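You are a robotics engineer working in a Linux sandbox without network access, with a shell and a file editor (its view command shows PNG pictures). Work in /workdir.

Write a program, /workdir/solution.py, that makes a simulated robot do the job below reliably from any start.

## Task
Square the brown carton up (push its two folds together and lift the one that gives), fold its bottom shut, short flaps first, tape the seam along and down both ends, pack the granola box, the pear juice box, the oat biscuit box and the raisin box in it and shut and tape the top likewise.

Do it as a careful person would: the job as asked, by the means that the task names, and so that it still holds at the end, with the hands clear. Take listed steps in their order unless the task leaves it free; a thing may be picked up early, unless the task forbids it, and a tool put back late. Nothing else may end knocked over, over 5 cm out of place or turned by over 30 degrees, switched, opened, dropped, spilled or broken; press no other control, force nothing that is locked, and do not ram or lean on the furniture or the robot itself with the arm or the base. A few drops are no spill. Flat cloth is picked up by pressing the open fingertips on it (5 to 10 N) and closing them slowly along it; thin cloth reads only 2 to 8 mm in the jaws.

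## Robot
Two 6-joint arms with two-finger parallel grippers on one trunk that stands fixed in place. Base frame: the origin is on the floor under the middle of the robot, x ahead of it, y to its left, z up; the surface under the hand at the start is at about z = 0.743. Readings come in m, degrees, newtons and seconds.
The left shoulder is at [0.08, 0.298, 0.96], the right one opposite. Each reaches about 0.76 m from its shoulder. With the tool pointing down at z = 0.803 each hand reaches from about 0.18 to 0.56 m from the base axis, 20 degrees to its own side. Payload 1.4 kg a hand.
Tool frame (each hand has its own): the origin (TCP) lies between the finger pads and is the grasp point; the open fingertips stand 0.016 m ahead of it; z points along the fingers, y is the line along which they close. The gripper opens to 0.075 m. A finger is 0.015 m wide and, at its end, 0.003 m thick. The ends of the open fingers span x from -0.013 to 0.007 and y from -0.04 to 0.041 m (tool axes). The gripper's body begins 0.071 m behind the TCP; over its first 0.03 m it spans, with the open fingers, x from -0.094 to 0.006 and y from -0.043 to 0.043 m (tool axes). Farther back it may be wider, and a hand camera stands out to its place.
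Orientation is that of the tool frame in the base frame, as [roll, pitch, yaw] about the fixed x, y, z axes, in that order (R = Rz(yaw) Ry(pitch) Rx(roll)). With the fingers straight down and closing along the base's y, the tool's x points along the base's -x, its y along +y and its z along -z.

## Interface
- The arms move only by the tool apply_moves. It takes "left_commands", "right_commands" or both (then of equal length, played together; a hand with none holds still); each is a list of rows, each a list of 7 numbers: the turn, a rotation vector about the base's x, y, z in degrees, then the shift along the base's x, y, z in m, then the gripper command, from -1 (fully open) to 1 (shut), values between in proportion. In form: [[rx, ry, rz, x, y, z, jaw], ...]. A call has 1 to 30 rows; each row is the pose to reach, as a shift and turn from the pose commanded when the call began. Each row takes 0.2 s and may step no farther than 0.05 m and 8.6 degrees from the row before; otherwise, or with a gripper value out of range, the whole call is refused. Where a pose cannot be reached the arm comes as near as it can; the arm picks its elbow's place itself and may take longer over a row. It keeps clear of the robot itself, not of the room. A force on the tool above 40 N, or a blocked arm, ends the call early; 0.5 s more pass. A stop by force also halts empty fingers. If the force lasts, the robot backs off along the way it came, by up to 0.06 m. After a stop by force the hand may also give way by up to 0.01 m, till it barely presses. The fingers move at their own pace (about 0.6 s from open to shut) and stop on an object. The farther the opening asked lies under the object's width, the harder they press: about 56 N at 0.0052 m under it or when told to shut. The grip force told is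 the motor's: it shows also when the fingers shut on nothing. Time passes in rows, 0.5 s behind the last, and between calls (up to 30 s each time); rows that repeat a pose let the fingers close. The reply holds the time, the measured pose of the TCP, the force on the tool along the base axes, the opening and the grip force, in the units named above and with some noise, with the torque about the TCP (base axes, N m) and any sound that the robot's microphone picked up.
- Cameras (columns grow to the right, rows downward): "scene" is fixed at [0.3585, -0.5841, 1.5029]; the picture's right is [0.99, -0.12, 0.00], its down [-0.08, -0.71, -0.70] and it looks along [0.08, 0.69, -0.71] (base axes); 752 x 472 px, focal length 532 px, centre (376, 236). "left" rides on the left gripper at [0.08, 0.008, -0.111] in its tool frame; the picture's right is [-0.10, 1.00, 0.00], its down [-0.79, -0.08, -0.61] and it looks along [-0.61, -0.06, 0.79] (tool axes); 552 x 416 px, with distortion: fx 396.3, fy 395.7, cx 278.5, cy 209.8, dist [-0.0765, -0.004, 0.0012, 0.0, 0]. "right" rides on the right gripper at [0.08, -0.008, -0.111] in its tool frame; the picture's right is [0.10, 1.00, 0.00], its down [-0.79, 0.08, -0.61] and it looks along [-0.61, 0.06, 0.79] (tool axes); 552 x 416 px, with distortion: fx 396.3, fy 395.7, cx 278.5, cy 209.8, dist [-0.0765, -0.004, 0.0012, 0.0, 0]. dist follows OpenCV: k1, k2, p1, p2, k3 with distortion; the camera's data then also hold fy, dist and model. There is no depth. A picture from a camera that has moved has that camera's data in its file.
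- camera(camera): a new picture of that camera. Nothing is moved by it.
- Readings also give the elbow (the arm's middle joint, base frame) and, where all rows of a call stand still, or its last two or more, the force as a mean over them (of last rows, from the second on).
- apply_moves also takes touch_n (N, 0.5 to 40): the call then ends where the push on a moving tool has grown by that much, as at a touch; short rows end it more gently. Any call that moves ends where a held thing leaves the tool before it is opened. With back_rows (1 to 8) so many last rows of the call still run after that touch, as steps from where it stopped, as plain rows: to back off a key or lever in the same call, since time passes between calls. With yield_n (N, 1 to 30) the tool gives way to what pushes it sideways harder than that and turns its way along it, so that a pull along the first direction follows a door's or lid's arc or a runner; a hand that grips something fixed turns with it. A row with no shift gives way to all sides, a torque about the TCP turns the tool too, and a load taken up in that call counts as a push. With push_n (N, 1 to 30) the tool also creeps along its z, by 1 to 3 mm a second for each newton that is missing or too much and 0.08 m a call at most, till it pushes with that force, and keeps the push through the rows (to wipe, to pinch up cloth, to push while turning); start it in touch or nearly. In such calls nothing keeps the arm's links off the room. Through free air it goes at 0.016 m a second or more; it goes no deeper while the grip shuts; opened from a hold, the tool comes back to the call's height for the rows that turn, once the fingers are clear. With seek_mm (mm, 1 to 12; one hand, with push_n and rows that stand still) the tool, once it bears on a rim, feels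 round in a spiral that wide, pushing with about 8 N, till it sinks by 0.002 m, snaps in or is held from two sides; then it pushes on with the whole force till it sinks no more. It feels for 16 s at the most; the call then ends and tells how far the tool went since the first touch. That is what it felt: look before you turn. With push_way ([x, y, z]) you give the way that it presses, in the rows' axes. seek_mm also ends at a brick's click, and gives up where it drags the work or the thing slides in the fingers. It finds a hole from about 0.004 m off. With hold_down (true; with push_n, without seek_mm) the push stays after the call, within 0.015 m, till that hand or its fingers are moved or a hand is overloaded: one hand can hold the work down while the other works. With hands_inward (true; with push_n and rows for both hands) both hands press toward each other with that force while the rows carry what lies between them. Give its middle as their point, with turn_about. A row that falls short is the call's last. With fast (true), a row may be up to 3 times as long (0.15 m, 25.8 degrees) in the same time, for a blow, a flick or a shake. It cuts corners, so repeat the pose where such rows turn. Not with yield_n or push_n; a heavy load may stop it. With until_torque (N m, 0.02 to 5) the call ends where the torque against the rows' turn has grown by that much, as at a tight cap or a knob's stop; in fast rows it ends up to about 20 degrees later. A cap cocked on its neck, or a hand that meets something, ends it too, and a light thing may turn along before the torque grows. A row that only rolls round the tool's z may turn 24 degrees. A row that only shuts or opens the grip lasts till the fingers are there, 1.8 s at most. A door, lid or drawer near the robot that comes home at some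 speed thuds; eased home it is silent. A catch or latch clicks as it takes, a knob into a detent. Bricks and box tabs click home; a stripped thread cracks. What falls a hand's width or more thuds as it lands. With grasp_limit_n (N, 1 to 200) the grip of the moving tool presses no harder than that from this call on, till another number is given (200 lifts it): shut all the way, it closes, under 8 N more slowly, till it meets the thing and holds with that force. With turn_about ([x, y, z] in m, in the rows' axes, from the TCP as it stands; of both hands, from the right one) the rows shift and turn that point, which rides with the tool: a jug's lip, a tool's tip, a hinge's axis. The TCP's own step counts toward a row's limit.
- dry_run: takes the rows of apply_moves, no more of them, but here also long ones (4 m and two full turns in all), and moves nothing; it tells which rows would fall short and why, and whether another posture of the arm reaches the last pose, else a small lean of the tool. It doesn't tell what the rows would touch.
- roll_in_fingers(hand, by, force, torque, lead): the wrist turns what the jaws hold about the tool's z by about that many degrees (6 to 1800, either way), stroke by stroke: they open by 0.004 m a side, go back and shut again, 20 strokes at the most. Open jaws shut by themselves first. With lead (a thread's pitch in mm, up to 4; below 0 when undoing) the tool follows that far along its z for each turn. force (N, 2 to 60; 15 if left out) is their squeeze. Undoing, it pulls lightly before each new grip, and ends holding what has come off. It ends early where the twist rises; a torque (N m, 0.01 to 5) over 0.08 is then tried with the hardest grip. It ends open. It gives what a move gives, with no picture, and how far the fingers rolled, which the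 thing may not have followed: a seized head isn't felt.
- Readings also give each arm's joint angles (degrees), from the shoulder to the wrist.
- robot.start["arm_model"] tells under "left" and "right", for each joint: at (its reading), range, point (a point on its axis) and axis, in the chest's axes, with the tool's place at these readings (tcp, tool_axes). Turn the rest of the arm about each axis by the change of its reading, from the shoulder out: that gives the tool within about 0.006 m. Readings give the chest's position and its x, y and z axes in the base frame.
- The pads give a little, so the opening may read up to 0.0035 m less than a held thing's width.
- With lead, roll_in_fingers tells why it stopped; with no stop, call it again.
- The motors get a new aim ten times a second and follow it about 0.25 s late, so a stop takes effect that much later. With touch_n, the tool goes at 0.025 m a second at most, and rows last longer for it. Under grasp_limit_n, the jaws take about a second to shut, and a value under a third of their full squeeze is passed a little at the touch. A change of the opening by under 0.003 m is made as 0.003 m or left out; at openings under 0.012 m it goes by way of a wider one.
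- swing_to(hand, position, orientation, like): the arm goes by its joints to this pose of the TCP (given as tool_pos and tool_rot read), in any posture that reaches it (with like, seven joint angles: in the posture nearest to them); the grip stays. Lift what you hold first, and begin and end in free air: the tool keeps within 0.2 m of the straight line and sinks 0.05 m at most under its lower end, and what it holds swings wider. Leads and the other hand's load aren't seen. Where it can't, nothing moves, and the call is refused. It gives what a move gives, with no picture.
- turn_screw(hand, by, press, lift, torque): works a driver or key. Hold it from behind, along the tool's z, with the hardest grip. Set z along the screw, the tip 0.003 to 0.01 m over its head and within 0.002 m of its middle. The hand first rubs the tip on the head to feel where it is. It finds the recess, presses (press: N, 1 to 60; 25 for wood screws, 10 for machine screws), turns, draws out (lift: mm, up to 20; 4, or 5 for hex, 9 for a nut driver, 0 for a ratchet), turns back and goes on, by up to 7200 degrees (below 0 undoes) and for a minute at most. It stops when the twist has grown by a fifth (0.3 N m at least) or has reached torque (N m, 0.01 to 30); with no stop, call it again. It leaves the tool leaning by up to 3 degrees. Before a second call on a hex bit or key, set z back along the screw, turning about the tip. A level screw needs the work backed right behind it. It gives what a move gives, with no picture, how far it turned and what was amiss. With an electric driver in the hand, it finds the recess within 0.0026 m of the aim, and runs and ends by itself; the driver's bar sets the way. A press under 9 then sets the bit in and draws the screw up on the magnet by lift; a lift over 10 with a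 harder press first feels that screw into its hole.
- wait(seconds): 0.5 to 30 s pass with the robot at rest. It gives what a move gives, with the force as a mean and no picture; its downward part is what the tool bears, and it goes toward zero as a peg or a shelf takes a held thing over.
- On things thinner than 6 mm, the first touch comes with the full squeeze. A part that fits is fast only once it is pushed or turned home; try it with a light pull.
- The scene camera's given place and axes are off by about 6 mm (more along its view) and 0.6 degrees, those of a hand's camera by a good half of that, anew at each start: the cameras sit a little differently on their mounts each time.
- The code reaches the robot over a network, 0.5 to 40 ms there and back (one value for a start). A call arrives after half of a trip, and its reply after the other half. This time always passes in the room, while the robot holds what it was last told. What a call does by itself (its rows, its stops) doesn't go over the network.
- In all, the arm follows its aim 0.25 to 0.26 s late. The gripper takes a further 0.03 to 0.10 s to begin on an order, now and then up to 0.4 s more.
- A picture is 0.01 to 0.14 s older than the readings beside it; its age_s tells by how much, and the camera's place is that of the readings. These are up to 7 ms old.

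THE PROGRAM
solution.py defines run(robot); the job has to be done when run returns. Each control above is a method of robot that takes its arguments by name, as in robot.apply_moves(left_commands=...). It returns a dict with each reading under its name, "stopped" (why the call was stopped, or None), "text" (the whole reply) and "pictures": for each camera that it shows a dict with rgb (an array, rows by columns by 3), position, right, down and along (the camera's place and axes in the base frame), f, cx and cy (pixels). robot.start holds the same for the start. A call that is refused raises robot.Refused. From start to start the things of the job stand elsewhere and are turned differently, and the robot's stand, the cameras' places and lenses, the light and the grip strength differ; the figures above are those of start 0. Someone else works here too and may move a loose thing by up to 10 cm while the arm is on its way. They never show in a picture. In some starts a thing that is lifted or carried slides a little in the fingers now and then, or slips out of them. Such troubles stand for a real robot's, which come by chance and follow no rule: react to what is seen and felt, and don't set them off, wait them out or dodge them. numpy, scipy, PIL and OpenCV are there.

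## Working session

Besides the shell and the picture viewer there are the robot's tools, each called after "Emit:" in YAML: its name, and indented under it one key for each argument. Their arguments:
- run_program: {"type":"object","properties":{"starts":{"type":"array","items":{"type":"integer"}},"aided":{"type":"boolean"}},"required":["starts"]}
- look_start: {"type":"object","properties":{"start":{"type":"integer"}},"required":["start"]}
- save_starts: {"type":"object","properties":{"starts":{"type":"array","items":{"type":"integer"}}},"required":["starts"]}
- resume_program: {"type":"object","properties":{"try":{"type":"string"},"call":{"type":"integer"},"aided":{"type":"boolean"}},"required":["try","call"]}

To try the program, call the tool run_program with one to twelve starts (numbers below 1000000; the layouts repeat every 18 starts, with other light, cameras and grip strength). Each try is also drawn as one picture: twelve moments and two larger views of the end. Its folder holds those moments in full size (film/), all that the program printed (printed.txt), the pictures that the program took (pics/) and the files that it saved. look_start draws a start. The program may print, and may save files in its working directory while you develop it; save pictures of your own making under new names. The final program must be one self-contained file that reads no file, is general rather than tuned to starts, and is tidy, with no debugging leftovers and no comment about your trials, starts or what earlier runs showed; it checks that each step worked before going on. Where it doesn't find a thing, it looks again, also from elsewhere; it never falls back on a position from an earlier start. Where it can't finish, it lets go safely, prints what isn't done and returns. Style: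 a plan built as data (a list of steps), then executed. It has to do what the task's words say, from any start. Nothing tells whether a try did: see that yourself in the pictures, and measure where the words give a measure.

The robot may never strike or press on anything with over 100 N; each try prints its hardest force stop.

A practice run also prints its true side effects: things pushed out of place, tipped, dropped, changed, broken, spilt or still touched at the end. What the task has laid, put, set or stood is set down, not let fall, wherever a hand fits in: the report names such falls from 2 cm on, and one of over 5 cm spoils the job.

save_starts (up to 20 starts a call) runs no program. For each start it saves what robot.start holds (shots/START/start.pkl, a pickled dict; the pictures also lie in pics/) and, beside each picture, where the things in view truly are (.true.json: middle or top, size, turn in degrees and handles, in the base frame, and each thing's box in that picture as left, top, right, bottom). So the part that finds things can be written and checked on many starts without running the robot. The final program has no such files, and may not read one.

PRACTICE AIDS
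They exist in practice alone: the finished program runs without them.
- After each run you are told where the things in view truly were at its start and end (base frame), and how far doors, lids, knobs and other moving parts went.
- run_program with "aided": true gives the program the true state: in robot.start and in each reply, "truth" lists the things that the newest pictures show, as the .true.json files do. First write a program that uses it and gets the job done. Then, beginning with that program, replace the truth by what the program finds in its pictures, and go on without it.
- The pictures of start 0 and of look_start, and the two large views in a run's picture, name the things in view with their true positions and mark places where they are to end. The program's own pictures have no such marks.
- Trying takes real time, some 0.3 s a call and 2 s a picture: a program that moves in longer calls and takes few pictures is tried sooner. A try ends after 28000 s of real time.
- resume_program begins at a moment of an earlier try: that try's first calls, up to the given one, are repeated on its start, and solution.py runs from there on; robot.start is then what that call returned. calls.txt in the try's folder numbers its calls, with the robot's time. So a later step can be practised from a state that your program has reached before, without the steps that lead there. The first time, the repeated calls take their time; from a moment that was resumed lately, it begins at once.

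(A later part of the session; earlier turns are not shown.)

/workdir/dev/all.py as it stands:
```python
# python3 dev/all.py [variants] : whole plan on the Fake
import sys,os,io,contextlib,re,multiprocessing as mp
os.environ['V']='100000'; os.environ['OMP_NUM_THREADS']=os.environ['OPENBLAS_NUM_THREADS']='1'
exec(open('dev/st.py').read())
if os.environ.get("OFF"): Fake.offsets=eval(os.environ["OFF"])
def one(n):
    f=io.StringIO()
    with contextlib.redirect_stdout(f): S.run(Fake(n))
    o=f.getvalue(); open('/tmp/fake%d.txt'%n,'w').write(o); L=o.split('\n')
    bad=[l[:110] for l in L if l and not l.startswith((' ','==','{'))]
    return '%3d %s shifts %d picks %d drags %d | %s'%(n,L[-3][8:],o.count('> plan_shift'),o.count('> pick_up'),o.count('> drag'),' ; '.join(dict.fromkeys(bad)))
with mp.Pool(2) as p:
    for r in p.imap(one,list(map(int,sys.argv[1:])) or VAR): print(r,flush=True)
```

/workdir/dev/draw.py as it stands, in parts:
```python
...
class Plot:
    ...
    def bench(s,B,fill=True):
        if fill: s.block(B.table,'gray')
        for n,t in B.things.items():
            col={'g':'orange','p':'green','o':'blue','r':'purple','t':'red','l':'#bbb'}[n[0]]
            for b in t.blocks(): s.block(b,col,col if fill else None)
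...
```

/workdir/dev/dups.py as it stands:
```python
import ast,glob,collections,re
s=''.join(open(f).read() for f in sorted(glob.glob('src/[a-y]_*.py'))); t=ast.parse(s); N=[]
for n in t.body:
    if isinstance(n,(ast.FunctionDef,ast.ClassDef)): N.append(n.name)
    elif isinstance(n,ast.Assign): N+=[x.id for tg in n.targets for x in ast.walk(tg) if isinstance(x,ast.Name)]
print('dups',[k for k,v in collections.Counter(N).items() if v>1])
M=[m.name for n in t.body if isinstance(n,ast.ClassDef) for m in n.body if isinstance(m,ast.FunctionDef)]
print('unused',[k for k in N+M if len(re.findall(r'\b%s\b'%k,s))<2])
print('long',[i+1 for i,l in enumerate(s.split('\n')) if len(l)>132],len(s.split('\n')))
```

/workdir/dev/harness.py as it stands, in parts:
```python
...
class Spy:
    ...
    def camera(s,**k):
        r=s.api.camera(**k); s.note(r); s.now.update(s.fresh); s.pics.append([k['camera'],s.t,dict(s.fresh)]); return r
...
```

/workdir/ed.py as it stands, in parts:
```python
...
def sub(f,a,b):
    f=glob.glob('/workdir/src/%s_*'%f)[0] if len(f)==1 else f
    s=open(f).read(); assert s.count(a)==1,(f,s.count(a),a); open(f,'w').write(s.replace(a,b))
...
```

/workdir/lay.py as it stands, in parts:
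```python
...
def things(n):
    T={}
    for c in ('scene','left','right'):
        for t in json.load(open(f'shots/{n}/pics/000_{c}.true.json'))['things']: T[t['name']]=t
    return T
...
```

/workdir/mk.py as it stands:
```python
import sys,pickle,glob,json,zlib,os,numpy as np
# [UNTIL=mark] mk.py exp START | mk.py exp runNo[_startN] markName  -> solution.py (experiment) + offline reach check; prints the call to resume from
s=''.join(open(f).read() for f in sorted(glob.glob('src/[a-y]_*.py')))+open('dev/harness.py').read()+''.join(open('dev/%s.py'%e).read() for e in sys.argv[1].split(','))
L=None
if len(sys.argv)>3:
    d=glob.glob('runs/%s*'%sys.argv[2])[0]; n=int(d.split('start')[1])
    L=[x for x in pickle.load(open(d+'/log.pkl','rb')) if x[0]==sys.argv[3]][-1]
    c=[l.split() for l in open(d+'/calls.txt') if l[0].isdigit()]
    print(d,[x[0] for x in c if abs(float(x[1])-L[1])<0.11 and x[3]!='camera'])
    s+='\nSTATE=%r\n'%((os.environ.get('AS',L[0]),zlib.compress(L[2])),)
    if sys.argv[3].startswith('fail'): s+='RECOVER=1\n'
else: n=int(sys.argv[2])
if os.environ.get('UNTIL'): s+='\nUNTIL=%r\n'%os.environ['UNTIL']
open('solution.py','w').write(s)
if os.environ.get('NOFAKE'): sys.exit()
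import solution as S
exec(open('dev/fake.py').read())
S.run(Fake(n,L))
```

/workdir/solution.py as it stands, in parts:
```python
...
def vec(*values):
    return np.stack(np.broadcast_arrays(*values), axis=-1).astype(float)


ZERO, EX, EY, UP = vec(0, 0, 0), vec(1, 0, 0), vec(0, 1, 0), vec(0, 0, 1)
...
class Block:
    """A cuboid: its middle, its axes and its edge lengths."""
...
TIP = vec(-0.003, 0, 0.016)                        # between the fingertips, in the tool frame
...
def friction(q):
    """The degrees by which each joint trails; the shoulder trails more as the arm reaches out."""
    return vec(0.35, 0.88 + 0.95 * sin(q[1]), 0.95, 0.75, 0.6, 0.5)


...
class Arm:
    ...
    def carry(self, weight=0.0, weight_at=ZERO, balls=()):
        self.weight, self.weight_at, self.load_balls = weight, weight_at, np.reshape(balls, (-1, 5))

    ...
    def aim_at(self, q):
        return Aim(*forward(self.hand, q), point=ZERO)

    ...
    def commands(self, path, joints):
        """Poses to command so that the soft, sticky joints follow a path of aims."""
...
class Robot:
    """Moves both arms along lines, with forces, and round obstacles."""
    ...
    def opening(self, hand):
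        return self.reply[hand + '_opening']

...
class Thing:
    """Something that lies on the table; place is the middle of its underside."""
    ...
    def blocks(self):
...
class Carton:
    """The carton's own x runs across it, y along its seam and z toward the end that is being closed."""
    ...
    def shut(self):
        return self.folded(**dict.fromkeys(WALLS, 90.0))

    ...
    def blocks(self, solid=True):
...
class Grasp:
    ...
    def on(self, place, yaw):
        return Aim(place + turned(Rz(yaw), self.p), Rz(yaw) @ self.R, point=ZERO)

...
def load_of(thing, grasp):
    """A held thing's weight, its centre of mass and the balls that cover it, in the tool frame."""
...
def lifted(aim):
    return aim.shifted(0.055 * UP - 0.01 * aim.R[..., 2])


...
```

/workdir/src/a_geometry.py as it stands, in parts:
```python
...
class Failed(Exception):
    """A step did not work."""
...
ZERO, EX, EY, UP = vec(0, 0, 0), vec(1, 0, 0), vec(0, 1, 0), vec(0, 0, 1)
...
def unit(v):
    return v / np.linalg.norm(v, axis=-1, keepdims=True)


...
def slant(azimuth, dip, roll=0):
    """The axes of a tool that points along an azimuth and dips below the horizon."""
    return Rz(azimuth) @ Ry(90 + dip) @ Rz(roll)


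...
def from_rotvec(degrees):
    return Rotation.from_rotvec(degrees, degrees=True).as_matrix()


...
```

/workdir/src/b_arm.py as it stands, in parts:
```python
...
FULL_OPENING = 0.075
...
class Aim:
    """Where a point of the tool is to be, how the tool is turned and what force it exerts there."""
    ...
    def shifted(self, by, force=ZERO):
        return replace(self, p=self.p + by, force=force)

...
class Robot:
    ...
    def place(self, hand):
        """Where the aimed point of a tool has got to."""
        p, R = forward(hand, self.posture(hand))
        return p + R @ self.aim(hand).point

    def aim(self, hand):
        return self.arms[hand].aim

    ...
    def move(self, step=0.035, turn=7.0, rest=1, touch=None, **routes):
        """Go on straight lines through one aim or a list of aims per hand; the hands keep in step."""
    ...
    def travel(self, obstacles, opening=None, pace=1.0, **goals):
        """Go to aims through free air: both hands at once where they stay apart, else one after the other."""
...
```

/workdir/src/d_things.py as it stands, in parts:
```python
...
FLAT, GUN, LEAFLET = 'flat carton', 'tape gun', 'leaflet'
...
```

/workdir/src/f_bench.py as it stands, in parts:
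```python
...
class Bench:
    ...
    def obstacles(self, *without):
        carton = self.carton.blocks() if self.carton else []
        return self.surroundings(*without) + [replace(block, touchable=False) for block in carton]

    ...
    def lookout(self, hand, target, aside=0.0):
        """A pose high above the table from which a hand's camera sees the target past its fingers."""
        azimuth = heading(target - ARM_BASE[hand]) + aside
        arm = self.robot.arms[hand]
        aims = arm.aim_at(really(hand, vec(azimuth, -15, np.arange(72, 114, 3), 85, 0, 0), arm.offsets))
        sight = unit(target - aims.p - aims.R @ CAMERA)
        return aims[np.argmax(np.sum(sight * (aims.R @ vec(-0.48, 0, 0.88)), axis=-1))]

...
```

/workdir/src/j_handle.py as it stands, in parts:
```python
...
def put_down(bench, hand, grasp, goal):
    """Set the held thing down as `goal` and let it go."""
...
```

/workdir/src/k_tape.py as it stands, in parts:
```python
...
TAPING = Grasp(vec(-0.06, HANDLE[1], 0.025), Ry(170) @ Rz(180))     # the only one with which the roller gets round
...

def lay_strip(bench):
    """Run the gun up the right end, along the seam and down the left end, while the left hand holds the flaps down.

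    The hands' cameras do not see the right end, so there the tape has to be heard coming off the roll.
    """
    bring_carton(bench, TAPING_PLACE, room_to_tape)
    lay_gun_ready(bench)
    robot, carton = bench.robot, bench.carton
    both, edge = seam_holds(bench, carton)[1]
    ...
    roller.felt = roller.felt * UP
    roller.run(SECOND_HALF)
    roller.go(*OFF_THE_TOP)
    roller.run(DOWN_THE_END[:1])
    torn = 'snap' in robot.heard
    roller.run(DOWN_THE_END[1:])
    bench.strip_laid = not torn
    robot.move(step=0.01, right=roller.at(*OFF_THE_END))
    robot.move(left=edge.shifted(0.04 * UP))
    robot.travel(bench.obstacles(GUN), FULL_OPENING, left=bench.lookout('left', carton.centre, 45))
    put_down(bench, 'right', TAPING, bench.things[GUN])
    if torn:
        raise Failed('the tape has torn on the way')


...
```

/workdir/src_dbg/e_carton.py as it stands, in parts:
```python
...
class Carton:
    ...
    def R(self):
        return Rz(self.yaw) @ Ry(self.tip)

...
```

```bash
cd /workdir && cat > dev/t.py <<'EOF'
exec(open('ed.py').read())
sub('k','''def lay_strip(bench):''','''def comes_free(robot, hold, steeper=0):
    """Lift the left hand off the flaps. If a fingertip is caught in the card, it goes back down to try at a steeper slant."""
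    if steeper:
        hold = Aim(hold.p, from_rotvec(steeper * unit(np.cross(UP, hold.R[:, 2]))) @ hold.R, 2 * UP)
        robot.move(turn=4, left=hold)
    robot.move(left=hold.shifted(0.04 * UP))
    caught = (robot.place('left') - robot.aim('left').p)[2] < -0.012
    if caught:
        robot.move(step=0.01, left=hold)
    return not caught


def lay_strip(bench):''')
sub('k','''    robot.move(left=edge.shifted(0.04 * UP))
    robot.travel(bench.obstacles(GUN), FULL_OPENING, left=bench.lookout('left', carton.centre, 45))
    put_down(bench, 'right', TAPING, bench.things[GUN])
''','''    free = comes_free(robot, edge)
    if free:
        robot.travel(bench.obstacles(GUN), FULL_OPENING, left=bench.lookout('left', carton.centre, 45))
    put_down(bench, 'right', TAPING, bench.things[GUN])
    if not (free or comes_free(robot, edge, 20) or comes_free(robot, edge, 40)):
        raise Failed('a fingertip is caught in the card')
''')
EOF
python3 -c "exec(open('dev/t.py').read())"; cat src/m_station.py src/l_boxes.py; cat dev/harness.py dev/p.py; ls runs/142_start239 runs/142_start240
```

```text
# ---------------------------------------------------------------- making room for a piece of work

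SEARCHED = (-5, 4.1), (-5, 6.1), (-3, 3.1)         # how many steps in x, y and yaw a station may lie from the usual one


def choose_station(bench, usual, room_for, stuck, step=1.0):
    """Where a piece of work is best done, and a test for whether a box hinders it there.

    usual is the (x, y, yaw) that suits the arms; room_for(bench, carton) gives the room that the work has to spare;
    stuck names the boxes for which there is no other place.
    """
    carton, bare = bench.carton, bench.imagined(*(bench.things[name] for name in stuck))

    def hinders(station, spare, box, *others):
        gaps = [distance_to(box.blocks(), carton.toward(station, k, k).outline() + 0.02 * UP).min() for k in np.linspace(0, 1, 5)]
        return (min(gaps) < min(0.02, gaps[0] - 0.002)
                or room_for(bench.imagined(box, *others), station) < min(0.8 * spare, 0.012))

    options = [(0.08 + math.hypot(x, y) + (abs(turn) + turn ** 2 / 10) / 400,
                replace(carton, place=vec(usual[0] + x, usual[1] + y, bench.z), yaw=usual[2] + turn))
               for x, y, turn in vec(*combinations(*(np.arange(*span, step) for span in SEARCHED))) * (0.03, 0.04, 10)]
    least, best = math.inf, None
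    for cost, station in [(0.0, carton)] + sorted(options, key=lambda option: option[0]):
        if cost > least or (free := bare.free_round(station) + 0.01 * (station is carton)) < 0.012:
            continue
        spare = room_for(bare, station)
        cost += 2500 * max(0.0, 0.018 - spare) ** 2 + 10 * max(0.0, 0.02 - free)
        if spare > 0 and cost < least:
            test = functools.partial(hinders, station, spare)
            cost += 100 * max(0.0, HOLDABLE - two_tip_hold(bare, [station], 90)[0]) * (station is not carton)
            cost += sum(0.4 if box.name in stuck else 0.07 for box in filter(test, bench.loose_boxes()))
            if cost < least:
                least, best = cost, (station, test)
    if least > 0.7 and step == 1:
        return choose_station(bench, usual, room_for, stuck, 0.5)
    if best is None:
        raise Cramped('there is no place on the table for this work')
    return best


def clear_station(bench, usual, room_for, stuck=()):
    """Choose where to do a piece of work, and clear away the boxes that hinder it there.

    Boxes on the right go at once, while the carton is flat: later it would shut them off from the left hand.
    """
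    def harmless(box):
        return box.name in stuck or not hinders(box, *staying)

    def also_on_the_left(box):
        return box.place[1] > 0.07 and not hinders(box, *staying)

    (station, hinders), staying = choose_station(bench, usual, room_for, stuck), []
    for name in [box.name for box in sorted(bench.loose_boxes(), key=hinders)]:
        wishes = [also_on_the_left] * bench.carton.flat + [harmless]
        if not any(suits(bench.things[name]) or move_box(bench, name, suits) for suits in wishes):
            return clear_station(bench, usual, room_for, (*stuck, name))
        staying.append(bench.things[name])
    return station


def bring_carton(bench, usual, room_for):
    """Bring the carton to where a piece of work can be done."""
    station = clear_station(bench, usual, room_for)
    wanted = min(0.005, room_for(bench, station) / 2)
    for shifts in itertools.count():
        near = miss_between(bench.carton, station) < 0.03
        if room_for(bench, bench.carton) > (0.0 if shifts > 3 else wanted if near else 0.012) and (near or shifts):
            return
        if shifts > 4:
            raise Cramped('the carton does not get to where there is room')
        (carry_by_flap if bench.carton.shears else shift_carton)(bench, station)


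# ---------------------------------------------------------------- moving the boxes on the table

BOX_LEAN, BOX_OFFSET = combinations((0, 10, 20, 25, 30, 35, 40, 45), (-0.015, 0, 0.015))


def box_grasps(box):
    """Grasps across a box's width, the fingers leaning toward its x."""
    return Grasp(vec(BOX_OFFSET, 0, max(box.size[2] - 0.008, 0.021)), Ry(180 - BOX_LEAN))


def both_ways(box):
    return [box, replace(box, yaw=box.yaw + 180)]


def ease_of_grasps(bench, box):
    return ease_of(bench, 'left', box, box_grasps(box))


def free_spots(bench, box, x, y, yaw):
    """How far a box would stay from all other things and from the table's edge at each of many poses."""
    along, across = combinations(np.linspace(-0.5, 0.5, 5), (-0.5, 0, 0.5))
    points = vec(x, y, bench.z + 0.01)[:, None] + turned(Rz(yaw)[..., None, :, :], vec(along, across, 0) * box.size)
    others = bench.surroundings(box.name)[1:] + [bench.carton.footprint()]
    return np.minimum(distance_to(others, points), 3 * bench.from_edge(points)).min(axis=-1)


def drag_aim(bench, hand, thing, shift):
    """The merit of the best way for shut fingertips to slide a thing by a shift, and their aim; 0 where there is none."""
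    dip, roll, swivel = combinations((30, 35, 40, 50, 60, 80, 100, 120), (-90, -70, 0, 70, 90), (-20, 0, 20))
    outward = unit((thing.place - ARM_BASE[hand]) * LEVEL)
    spots = thing.size * (UP + np.clip((dip[:, None] - 80) / 200, -0.1, 0.2) * outward @ Rz(thing.yaw))
    aims = Aim(thing.at(ROLL + 0.027 * UP) - 0.02 * outward if thing.name == GUN else thing.at(spots),
               slant(heading(outward) + swivel, dip, roll), -UP)
    obstacles = bench.obstacles(thing.name)
    stages = [(aims.shifted(by), obstacles) for by in (0.04 * UP, -0.012 * unit(shift), shift / 2, shift)]
    spare = bench.robot.comfort(hand, stages, 0.0) - slips(aims)
    merit = (spare > 0.004) * (1 + np.minimum(spare, ENOUGH) - (np.abs(dip - 80) + np.abs(swivel)) / 10000)
    return merit.max(), aims[merit.argmax()]


def drags_for(bench, box):
    """Ways to slide a box with fingertips on its top, as (goal, hand, aim); first those that leave it easiest to grasp."""
    options = []
    for length, azimuth in zip(*combinations((0.04, 0.08, 0.12, 0.16, 0.2, 0.25), range(0, 360, 20))):
        shift = length * direction(azimuth)
        x, y, _ = (box.place + np.linspace(0, 1, 8)[:, None] * shift).T
        gaps = free_spots(bench, box, x, y, box.yaw)
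        if gaps.min() < min(0.01, gaps[0] - 0.002) or gaps[-1] < 0.01:
            continue
        goal = replace(box, place=box.place + shift)
        ease = min(max(ease_of_grasps(bench, way).max() for way in both_ways(goal)), ENOUGH)
        for hand in SIDE:
            merit, aim = drag_aim(bench, hand, box, shift)
            if merit:
                options.append((merit + ease - length / 100, goal, hand, aim))
    return [option[1:] for option in sorted(options, key=lambda option: -option[0])]


def drag(bench, goal, hand, aim, press=5):
    """Slide a thing to a goal with shut fingertips that press on its top at an aim.

    The strokes are short and begin behind that place, so that fingertips which slip neither tip it over nor drop off it.
    Fingers that lean into the stroke wedge themselves down, so they are pressed less.
    """
    robot, name, origin = bench.robot, goal.name, bench.things[goal.name]
    look_at(bench, hand, name)
    thing = still_there(bench, origin)
    robot.travel(bench.obstacles(), 0.0, **{hand: aim.shifted(thing.place - origin.place + 0.04 * UP)})
    robot.settle(hand)
    for _ in range(2 + int(norm(goal.place - origin.place) / 0.02)):
        stroke = (goal.place - thing.place) * min(1, 0.03 / norm(goal.place - thing.place))
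        start = aim.shifted(thing.place - origin.place - 0.4 * stroke)
        robot.move(step=0.015, rest=0, **{hand: start.shifted(0.018 * UP)})
        force = press * np.interp(aim.R[:, 2] @ unit(stroke), (0, 0.5), (1, 0.4)) * (unit(stroke) / 3 - UP)
        robot.move(step=0.004, rest=0, **{hand: [start.shifted(ZERO, -share * UP) for share in (0, 0.7, 1.4)]})
        robot.move(step=0.006, **{hand: [start.shifted(share * stroke - 0.002 * UP, force) for share in (0.25, 1)]})
        robot.move(step=0.015, **{hand: start.shifted(stroke + 0.035 * UP)})
        bench.things[name] = replace(thing, place=thing.place + stroke)
        bench.spot(name, [bench.view(hand), bench.view('scene')])
        astray, thing = norm(bench.things[name].place - thing.place - stroke / 2) > 0.03, bench.things[name]
        if astray or norm(goal.place - thing.place) < 0.009:
            break
    look_at(bench, hand, name)


def carry_for(bench, box, suits):
    """How the left hand can carry a box to a place that suits, as (the box, grasp, goal); None where it cannot."""
    ease = [ease_of_grasps(bench, way) for way in both_ways(box)]
    x, y, aside = combinations(np.arange(0.2, 0.72, 0.025), np.arange(-0.15, 0.7, 0.02), range(-60, 91, 30))
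    reach = vec(x, y, 0) - ARM_BASE['left'] * LEVEL
    gaps = free_spots(bench, box, x, y, heading(reach) + aside)
    merit = (3 * np.minimum(gaps, 0.04) + np.minimum(y, 0.27) - np.maximum(np.abs(norm(reach) - 0.42), 0.08)
             - np.abs(aside) / 2000 - 0.1 * norm(vec(x, y, bench.z) - box.place))
    for i in [i for i in np.argsort(-merit) if gaps[i] > 0.02][:400 if np.max(ease) > 0.004 else 0]:
        goal = replace(box, place=vec(x[i], y[i], bench.z), yaw=heading(reach[i]) + aside[i])
        spare = np.minimum(ease, ease_of_grasps(bench, goal) - 0.005)
        if spare.max() > 0.004 and suits(goal):
            merit = np.minimum(spare, ENOUGH) - np.abs(BOX_OFFSET) / 5 - BOX_LEAN / 30000
            way, best = np.unravel_index(np.argmax(merit), merit.shape)
            return both_ways(box)[way], box_grasps(box)[best], goal
    return None


def move_box(bench, name, suits):
    """Bring a box to where suits(box) holds, if possible within easy reach of the left hand; tells whether it is there."""
    for _ in range(4):
        box = bench.things[name]
        if carry := carry_for(bench, box, suits):
            bench.things[name], grasp, goal = carry
            pick_up(bench, 'left', name, grasp)
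            put_down(bench, 'left', grasp, goal)
            return True
        drags = drags_for(bench, box)
        within_grasp = max(ease_of_grasps(bench, way).max() for way in both_ways(box)) > 0.004
        chosen = next(itertools.chain((way for way in drags[:6] if suits(way[0]) or carry_for(bench, way[0], suits)),
                                      (way for way in drags[6:] if suits(way[0])), () if within_grasp else drags), None)
        if chosen is None:
            return False
        drag(bench, *chosen)
        if suits(bench.things[name]):
            return True
    return False

# ---- experiment harness
import os as _os, pickle as _pk, io as _io, contextlib as _cl, traceback as _tb, time as _time, zlib as _zl
np.set_printoptions(precision=3, suppress=True, linewidth=170)
def freeze(x):
    if isinstance(x,dict): return {k:freeze(v) for k,v in x.items() if k not in ('api','pictures') and not callable(v)}
    if isinstance(x,(list,tuple)): return type(x)(freeze(v) for v in x)
    if type(x).__name__ in ('Bench','Robot','Arm','Aim','Eyes','Thing','Carton','Block','View','Fit','Grasp'): return {'__c':type(x).__name__,**freeze({k:v for k,v in vars(x).items() if k not in ('tones','free')})}
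    return x
def thaw(x):
    if isinstance(x,(list,tuple)): return type(x)(thaw(v) for v in x)
    if not isinstance(x,dict): return x
    d={k:thaw(v) for k,v in x.items() if k!='__c'}
    if '__c' not in x: return d
    o=object.__new__(globals()[x['__c']]); vars(o).update(d); return o
class Spy:
    """logs calls, keeps truth"""
    def __init__(s,api):
        s.api=api; s.Refused=api.Refused; s.start=api.start; s.T={}; s.fresh={}; s.now={}; s.log=[]; s.bot=None; s.verbose=False; s.pics=[]; s.looks=[]; s.fake=type(api).__name__=='Fake'
        if 'left_tool_pos' not in s.start: s.start=api.wait(seconds=0.5)
        s.note(s.start); s.t=s.start['time_s']
    def note(s,r):
        s.fresh={x['name']:x for x in r.get('truth') or []}; s.T.update(s.fresh)
    def camera(s,**k):
        r=s.api.camera(**k); s.note(r); s.now.update(s.fresh); s.pics.append([k['camera'],s.t,dict(s.fresh)]); return r
    def __getattr__(s,n):
        def f(**k):
            try: r=getattr(s.api,n)(**k)
            except s.Refused as e: print('   !! %.1f'%s.t,n,'REFUSED',k.get('hand'),str(e)[:200]); raise
            s.t=r.get('time_s',s.t); s.now={}
            ex=[l for l in r['text'].split('\n') if not l.startswith(('left_','right_','chest','time_s','left joints','right joints','stops so far'))]
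            if ex and 'heard: rip' not in ex[0]: print('   !! %.1f'%s.t,n,ex)
            if n=='apply_moves' and s.verbose and not s.fake:
                for h in SIDE:
                    if h+'_commands' in k:
                        a=s.bot.arms[h]; s.bot.reply=r; p=s.bot.place(h)
                        print('  t=%.1f'%s.t,h[0],p,'err',((p-a.aim.p)*1000).round(),'F',np.round(r[h+'_wrist_force']),'op',r[h+'_opening'])
            return r
        return f
def mark(B,name):
    a=B.robot.api; a.log.append((name,a.t,_pk.dumps((freeze(B),a.T)))); print('== mark',name,a.t,'cpu %.0f'%(_time.process_time()-_T0))
def truth_of(T,c):
    """true centre (xy), yaw, skew near the believed carton c"""
    g=lambda n:T.get('brown carton'+n); P=lambda n:vec(*g(n)['centre']); o={}
    for a,b in (('',' back wall'),(' left wall',' right wall')):
        if g(a) and g(b): o['p']=(P(a)+P(b))/2
    for n in (' left wall',' right wall'):
        if g(n) and 'now' in g(n): o['wall']=g(n)['now']
    if g(' back wall') and 'wall' not in o: o['wall']=180-g(' back wall')['now']
    for n in (' front top flap',' back top flap',' front bottom flap',' back bottom flap'):
        if g(n) and 'axis' in g(n): o['yaw']=c.yaw+wrap(heading(vec(*g(n)['axis']))-90-c.yaw,180)
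    if 'p' not in o and 'yaw' in o:
        for n in (' left wall',' right wall'):
            if g(n): d=direction(o['yaw']+90); o['p']=P(n)-d*np.sign((P(n)-c.centre)@d)*0.12
    return o
def flaps_of(T): return ' '.join('%s=%g'%(''.join(w[0] for w in n.split()[2:4]),round(t['now'])) for n,t in sorted(T.items()) if 'now' in t and abs(t['now'])>1.5 and 'flap' in n)
def report(B,fit=None):
    a=B.robot.api; c=B.carton; o=truth_of(a.now,c)
    print('   %s#%d t=%.0f'%('see' if fit else 'peek',len(a.pics),a.t),*((c.place[:2],'yaw %.0f skew %.0f'%(c.yaw,c.skew),' '.join('%s%.0f'%(k[0],v) for k,v in c.flaps.items()),'sup %.2f/%d'%(fit.support,fit.evidence)) if fit else ()),
          '| err',((c.centre-o['p'])*1000).round() if 'p' in o else '?','%.0f'%(c.yaw-o['yaw']) if 'yaw' in o else '?','wall',o.get('wall'),flaps_of(a.now))
def peek(B,*cams):
    if B.robot.api.fake: return
    for c in cams or ('scene',): B.view(c)
    report(B)
_view=Bench.view
def _v(B,camera):
    v=_view(B,camera); a=B.robot.api; a.pics[-1].append(dict(op=B.robot.opening(camera) if camera in SIDE else 0,balls=v.balls,white=B.eyes.white[camera].copy(),error=v.error_from(B.eyes.faults[camera]),faults=B.eyes.faults[camera],read=v.read,carton=freeze(B.carton),things=freeze(B.things))); return v
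Bench.view=_v
_glance=Bench.glance
def _g(B,*a,**k):
    api=B.robot.api
    if api.fake: return [],Fit(0,np.zeros((3,6)),1,100)
    api.looks.append((len(api.pics),freeze((B.carton,a,k)))); fit=None
    try: views,fit=_glance(B,*a,**k)
    finally: report(B,fit)
    return views,fit
Bench.glance=_g
def errs_of(B,only=None):
    T=B.robot.api.T; o=[]
    for n,t in B.things.items():
        if only and n!=only: continue
        x=T.get({GUN:'red tape gun'}.get(n,n))
        if x: o.append('%s %.0f,%.0f,%.0f'%(n[:4],*(t.place-vec(*x['centre']))[:2]*1000,wrap(t.yaw-x['yaw'],180 if 'box' in n else 360)))
    return ' | '.join(o)+''.join(' | z %.0f'%((B.z-x['foot_top_z'][0])*1000) for n,x in T.items() if 'pear' in n)
def run(api):
    global _T0; _T0=_time.process_time()
    spy=Spy(api); B=Bench(spy); f=_io.StringIO(); done=None
    if 'STATE' in globals():
        done,blob=STATE; S,T=_pk.loads(_zl.decompress(blob)); spy.T={**T,**spy.T}; old=thaw(S)
        for h in SIDE: vars(B.robot.arms[h]).update(vars(old.robot.arms[h]))
        vars(old).setdefault('last_seen',old.carton); del old.robot; vars(old).pop('stations',0); vars(B).update(vars(old))
    spy.bot=B.robot; globals()['_B']=B
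    if spy.fake: api.prepare(B)
    with _cl.redirect_stdout(f):
        try: main(B,done)
        except Exception: print(''.join([l[:170]+'\n' for l in _tb.format_exc().splitlines() if l.strip(' ~^')][-7:]))
        mark(B,'end')
    if spy.fake: print(f.getvalue()[-int(_os.environ.get('V',1500)):] if 'V' in _os.environ or 'Error' in f.getvalue() or 'Failed' in f.getvalue() else 'kinematics ok, cpu %.0f'%(_time.process_time()-_T0)); return
    open('out.txt','w').write(f.getvalue()); _pk.dump(spy.log,open('log.pkl','wb')); _pk.dump((spy.pics,spy.looks),open('pics.pkl','wb'))
NAMES='survey square gun stand shorts longs tape flip pack1 pack2 pack3 pack4 shorts2 longs2 tape2 home clear'.split()
def main(B,done):
    if globals().get('RECOVER'): works(B,'recover',recover)
    for n,step in list(zip(NAMES,PLAN))[NAMES.index(done)+1 if done in NAMES else 0:]:
        if not carry_out(B,*step): print('GAVE UP (Failed) at',n); break
        mark(B,n)
        if n=='survey': print(errs_of(B),*[a.offsets.round(1) for a in B.robot.arms.values()]); report(B)
        if n==globals().get('UNTIL'): break

def roller_report(r,m,miss):
    B=r.bench; a=B.robot.api
    if a.fake: return
    if m[2]%90==0: B.view('left'); B.view('scene')
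    R=B.carton.R; o=truth_of(a.now,B.carton); mm=lambda v:(v@R*1000).round().astype(int); g=a.now.get('red tape gun'); p,Rr=forward('right',B.robot.posture('right'))
    print('   roll',m,'miss',mm(miss),'felt',mm(r.felt),'trim',mm(r.trim),'moved',mm(o['p']-B.carton.centre) if 'p' in o else '','%.0f'%(o.get('yaw',np.nan)-B.carton.yaw),
          'gun',mm(vec(*g['centre'])-p-Rr@TAPING.in_tool(vec(0,0,.029))) if g else '',' '.join(x for x in flaps_of(a.now).split() if x[-3:]!='=90'),B.robot.heard[getattr(r,'n',0):].replace('heard:','')); r.n=len(B.robot.heard)
def felt(r,h):
    a=r.arms[h]; q=inverse(h,*r.reading(h))[0]; lag=inverse(h,a.command.p,a.command.R)[0]-q
    J=np.array([lean_for(h,q,e,a.aim.point) for e in np.eye(3)]).T
    return np.linalg.lstsq(J/friction(q)[:,None],lag/friction(q),rcond=None)[0]
def tips(B,*x):
    c=B.carton; o=truth_of(B.robot.api.now,c); p0=o.get('p',c.centre); r=B.robot
    if not r.api.fake: print('      ',np.round(x,1),' | '.join('%s at %s miss %s F %s'%(h[0],(((r.place(h)-p0)@c.R-UP*HEIGHT/2)*1000).round(),((r.place(h)-r.aim(h).p)@c.R*1000).round(),(felt(r,h)@c.R).round(1)) for h in SIDE))

def folds_report(what):
    B=_B; r=B.robot; c=B.carton
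    if r.api.fake: return
    B.view('scene'); B.view('left'); T=r.api.now; R=Rz(c.yaw); f=T.get('brown carton'); o=truth_of(T,c)
    print('    ',what,'#%d'%len(r.api.pics),' | '.join('%s %s F %s'%(h[0],((r.place(h)-c.place)@R*1000).round(),(felt(r,h)@R).round()) for h in SIDE),'span %.0f'%(1000*norm(r.place('left')-r.place('right'))),
          'true',((o['p']-c.place)@R*1000).round() if 'p' in o else '?','%.0f'%(o.get('yaw',np.nan)-c.yaw),o.get('wall'))
def packed_report(B):
    T=B.robot.api.now
    print('     packed:',*['%s %s yaw %.0f tilt %s |'%(n[:4],((vec(*T[n]['centre'])-B.carton.centre)@B.carton.R*1000).round(),wrap(T[n]['yaw']-B.carton.yaw-90,180),T[n].get('tilt')) for n in B.packed if n in T])

def traced(name,say,after=False):
    f=globals()[name]
    def g(*a,**k):
        if not after: print('  >',name,say(*a))
        r=f(*a,**k)
        if after: print('  >',name,say(r,*a))
        return r
    globals()[name]=g
_at=lambda t:'(%.2f %.2f %.0f)'%(*t.place[:2],t.yaw)
_gr=lambda g:'off %.3f dip %.0f'%(g.p[0],np.degrees(np.arcsin(-g.R[2,2])))
traced('choose_station',lambda r,B,u,f,s,*_:'%s -> %s spare %.3f %s'%(_at(B.carton),_at(r[0]),f(B.imagined(),r[0]),s or ''),True)
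traced('plan_shift',lambda r,B,g:'%s -> %s'%(_at(B.carton),_at(r[1][-1])),True)
traced('drag',lambda B,b,h,a,*r:'%s %s -> %s %s z %s nx %.2f'%(b.name,_at(B.things[b.name]),_at(b),h,a.R[:,2].round(2),a.R[2,0]))
traced('pick_up',lambda B,h,n,g:'%s %s %s'%(n,_at(B.things[n]),_gr(g)))
traced('pinch_flap',lambda B,h,b,p:'%s at %s z %s x %s'%(h,((p.p-B.carton.centre)@B.carton.R*1000).round(),(p.R[:,2]@B.carton.R).round(2),(p.R[:,0]@B.carton.R).round(2)))
traced('put_down',lambda B,h,g,t:_at(t))
_recover=recover
def recover(B):
    a=B.robot.api; k=sum(n.startswith('fail') for n,*_ in a.log)+1
    mark(B,'fail%d'%k); _recover(B); mark(B,'rec%d'%k)

_spot=Bench.spot
def _s(B,name,views):
    r=_spot(B,name,views); print('   spot',r,errs_of(B,name)); return r
Bench.spot=_s
_reaches=Roller.reaches
def _r(r,m):
    aim,f=r.at(*m),r.felt; ok=_reaches(r,m); B=r.bench
    if not B.robot.api.fake:
        mm=lambda v:(v@B.carton.R*1000).round().astype(int)
        print('   roll',m,ok,'miss',mm(B.robot.place('right')-aim.p-f),'felt',mm(r.felt),'trim',mm(r.trim),'FL',np.round(B.robot.reply['left_wrist_force']),B.robot.heard[getattr(r,'n',0):].replace('heard:','')); r.n=len(B.robot.heard)
    return ok
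Roller.reaches=_r
_sight=Roller.sight
def _si(r):
    p=r.point; _sight(r); print('      sight',((r.bench.robot.aim('right').R@(r.point-p))@r.bench.carton.R*1000).round())
Roller.sight=_si
traced('tape_contrast',lambda r,*a:' '.join('%d'%round(100*x) for x in r),True)
_pack=pack_a_box
def _p(B):
    _pack(B)
    if not B.robot.api.fake: packed_report(B)
PLAN=[(w,_p if f is _pack else f) for w,f in PLAN]
_share=share_inside
def share_inside(B,name):
    if B.robot.api.fake:
        try: _share(B,name)
        except AttributeError: return 1
    r=_share(B,name); print('   inside #%d %s %.3f'%(len(B.robot.api.pics),name,r)); return r
_travel=Robot.travel
GAPS=[]
def _tr(r,obstacles,opening=None,pace=1.0,**goals):
    _travel(r,obstacles,opening,pace,**goals)
    if r.api.fake: return
    for h in goals:
        p,R=r.reading(h); c=r.arms[h].command; d=p-c.p; a=norm(to_rotvec(R@c.R.T)); GAPS.append((norm(d),a,r.arms[h].weight))
        if norm(d)>.025 or a>7: print('   gap %.1f'%r.api.t,h,(d*1000).round(),'%.1f deg'%a,'load',r.arms[h].weight)
Robot.travel=_tr
runs/142_start239:
calls.txt
film
film.png
pics
printed.txt
solution.py

runs/142_start240:
calls.txt
film
film.png
pics
printed.txt
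solution.py
```

View /workdir/runs/142_start240/film.png

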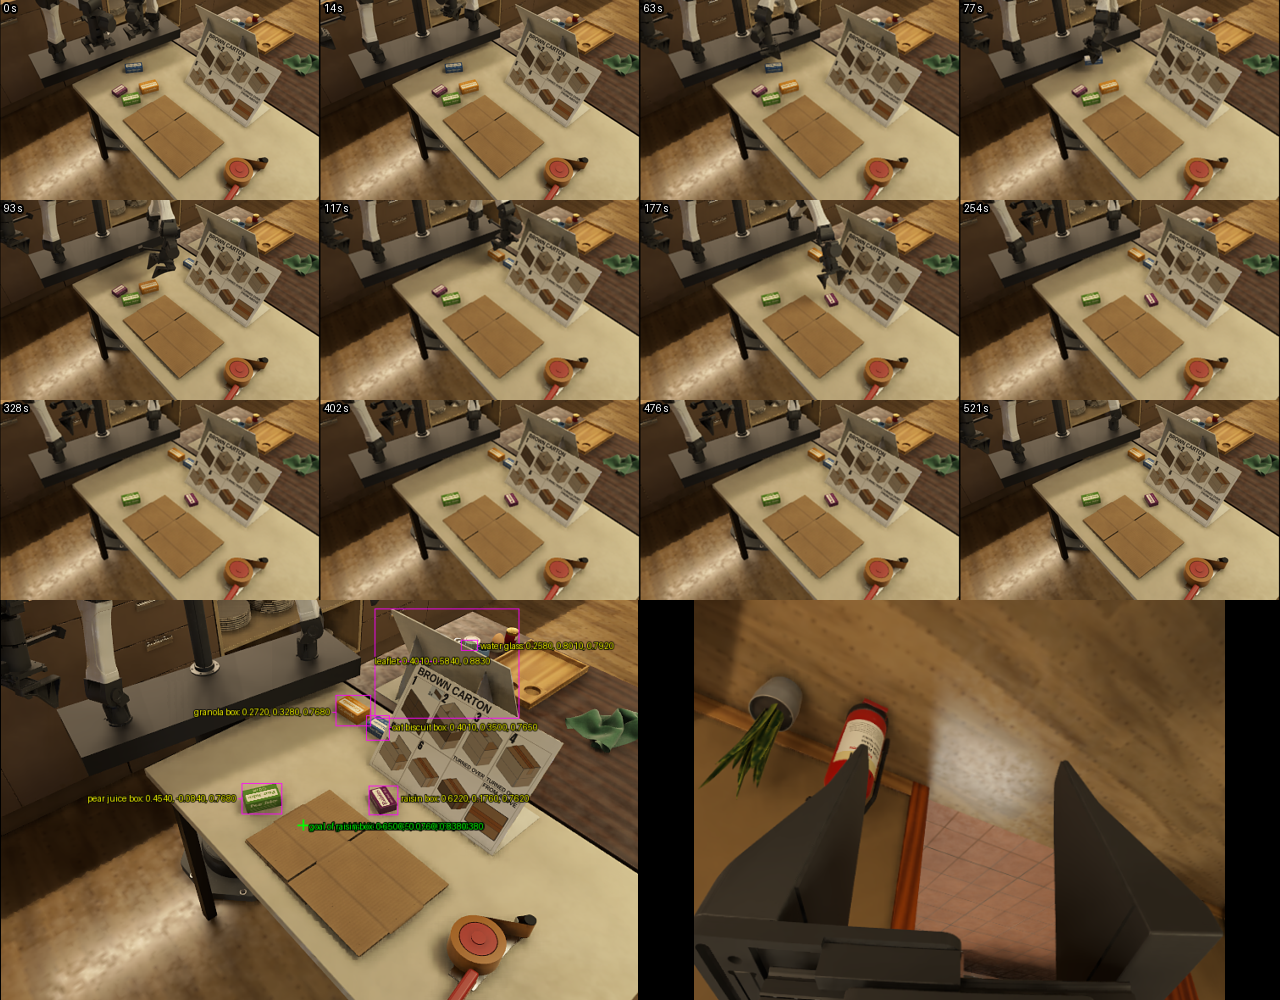

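```bash
cd /workdir && cat > dev/r2.py <<'EOF'

def run(api):
    np.set_printoptions(precision=3,suppress=True)
    o=open('out.txt','w'); r=Robot(api)
    def look(what):
        T={}
        for c in ('scene','left'): T.update({x['name']:x for x in api.camera(camera=c).get('truth') or []})
        print(what,'miss',((r.place('left')-r.aim('left').p)*1000).round(),'F',r.reply['left_wrist_force'],'op',r.opening('left'),'R',r.reply['right_tool_pos'],r.heard,' | '.join('%s %s'%(n[6:],x['centre']) for n,x in T.items() if 'left wall' in n or n=='brown carton'),file=o,flush=True); r.heard=''
    L=r.arms['left']; L.opening=r.arms['right'].opening=0.0
    r.arms['right'].carry(*load_of(Thing(GUN,ZERO,0),TAPING)); A=r.arms['right']; A.command=A.commands([A.aim],[A.q])[0]
    edge=Aim(L.aim.p+L.aim.R@TIP,L.aim.R); L.drag=friction(L.q)*(0,1,1,1,0,0)
    L.command=L.commands([edge.shifted(ZERO,-15*UP)],[L.q])[0]
    look('start')
    c=Carton(vec(0.427,-0.155,0.743),44,0.0,0.0,True).shut(); obs=[Block(vec(0.5,0,0.743-0.25),np.eye(3),vec(3,3,0.5))]+c.blocks()
    free=comes_free(r,edge); look('free %s'%free)
    r.travel(obs,pace=0.7,right=lifted(TAPING.on(vec(0.39,-0.52,0.743),21)).shifted(0.03*UP)); look('gun away')
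    for by in (20,40):
        free=comes_free(r,edge,by); look('free %d %s'%(by,free))
        if free: break
    r.travel(obs,0.0,left=L.aim_at(vec(0,-15,90,85,0,0))); look('away')
EOF
cat src/[a-y]_*.py dev/r2.py > solution.py; python3 -c "import solution"; grep -n "pathlib\|tape gun" runs/142_start240/calls.txt | head -3
```

```text
(no output)
```

Emit:
resume_program:
  try: "142_start239"
  call: 741
  aided: true

```text
start 239: the program ran to its end; ended at 1371 s after 18 calls; force stops 0; side effects: bp gun is still touched; picture: runs/150_start239/film.png
truly, at the start (base frame, m): brown carton middle [0.464, -0.256, 0.745], turned -101.0 degrees; granola box middle [0.457, -0.068, 0.761], turned -99.0 degrees; brown carton inside top [0.42, -0.248, 0.832], turned -101.0 degrees; pear juice box middle [0.517, 0.076, 0.761], turned 100.0 degrees; oat biscuit box middle [0.692, -0.052, 0.758], turned -109.0 degrees; raisin box middle [0.614, 0.085, 0.755], turned 103.0 degrees; brown carton front bottom flap middle [0.372, -0.239, 0.745], turned to 0.0 degrees (shut 90.0, open 0.0); brown carton left bottom flap middle [0.382, -0.205, 0.752], turned to 0.0 degrees (shut 90.0, open 0.0); brown carton left wall middle [0.47, -0.222, 0.752], turned to 2.0 degrees (shut 90.0, open 0.0); brown carton back bottom flap middle [0.34, -0.406, 0.755], turned to 0.0 degrees (shut 90.0, open 0.0); brown carton back wall middle [0.433, -0.423, 0.755], turned to 178.0 degrees (shut 90.0, open 0.0); brown carton left top flap middle [0.559, -0.238, 0.752], turned to 0.0 degrees (shut 90.0, open 0.0); brown carton front top flap middle [0.556, -0.274, 0.745], turned to 0.0 degrees (shut 90.0, open 0.0); brown carton back top flap middle [0.525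, -0.44, 0.755], turned to 0.0 degrees (shut 90.0, open 0.0)
truly, at the end (base frame, m): brown carton middle [0.491, -0.098, 0.796], turned -47.0 degrees; red tape gun middle [0.389, -0.495, 0.856], turned 25.0 degrees; brown carton back top flap middle [0.396, -0.187, 0.846], turned to 90.1 degrees (shut 90.0, open 0.0); brown carton front top flap middle [0.459, -0.127, 0.846], turned to 90.0 degrees (shut 90.0, open 0.0); brown carton left top flap middle [0.374, -0.1, 0.843], turned to 89.8 degrees (shut 90.0, open 0.0)
truly, parts that move: brown carton front bottom flap turns from 90 (shut) to 0 (open) degrees: 0 at the start, 0 to 90 on the way, 90 at the end; brown carton left bottom flap turns from 90 (shut) to 0 (open) degrees: 0 at the start, 0 to 0 on the way, 0 at the end; brown carton left wall turns from 90 (shut) to 0 (open) degrees: 2 at the start, 2 to 89.7 on the way, 89.7 at the end; brown carton back bottom flap turns from 90 (shut) to 0 (open) degrees: 0 at the start, 0 to 0 on the way, 0 at the end; brown carton back wall turns from 90 (shut) to 0 (open) degrees: 178 at the start, 178 to 178 on the way, 178 at the end; brown carton left top flap turns from 90 (shut) to 0 (open) degrees: 0 at the start, 0 to 89.9 on the way, 89.8 at the end; brown carton front top flap turns from 90 (shut) to 0 (open) degrees: 0 at the start, 0 to 90 on the way, 90 at the end; brown carton back top flap turns from 90 (shut) to 0 (open) degrees: 0 at the start, 0 to 90.2 on the way, 90.1 at the end
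```

```bash
cd /workdir && cat runs/150_start239/out.txt; python3 mk.py p 14; python3 dev/all.py 0 3 5 12; python3 dev/dups.py
```

```text
start miss [0. 0. 0.] F [-0.5, 0.9, 18.7] op 0.0 R [0.2255, 0.107, 0.9919]  carton [0.487, -0.097, 0.796] | carton left wall [0.341, -0.069, 0.796]
free False miss [ 3. -1.  5.] F [-0.6, 1.6, 4.0] op 0.0 R [0.2255, 0.1071, 0.9917]  carton [0.491, -0.097, 0.796] | carton left wall [0.344, -0.068, 0.796]
gun away miss [ 3. -1.  5.] F [-0.6, 3.1, 4.5] op 0.0 R [0.3363, -0.5585, 0.8618] heard: snap carton [0.491, -0.097, 0.796] | carton left wall [0.344, -0.068, 0.796]
free 20 True miss [ 6. -4. 13.] F [-6.8, 3.5, -1.5] op 0.0 R [0.337, -0.5588, 0.8622]  carton [0.491, -0.098, 0.796] | carton left wall [0.344, -0.068, 0.796]
away miss [-0. -4. -1.] F [1.7, -0.9, 2.0] op 0.0 R [0.3371, -0.5588, 0.8622]  carton [0.491, -0.098, 0.796]
kinematics ok, cpu 35
  0 end 985.8 cpu 30 shifts 6 picks 9 drags 0 | 
  3 end 1130.5 cpu 76 shifts 7 picks 9 drags 3 | 
  5 end 1026.2 cpu 37 shifts 6 picks 9 drags 1 | 
 12 end 987.9 cpu 32 shifts 6 picks 10 drags 0 | 
dups []
unused []
long [] 2636
```

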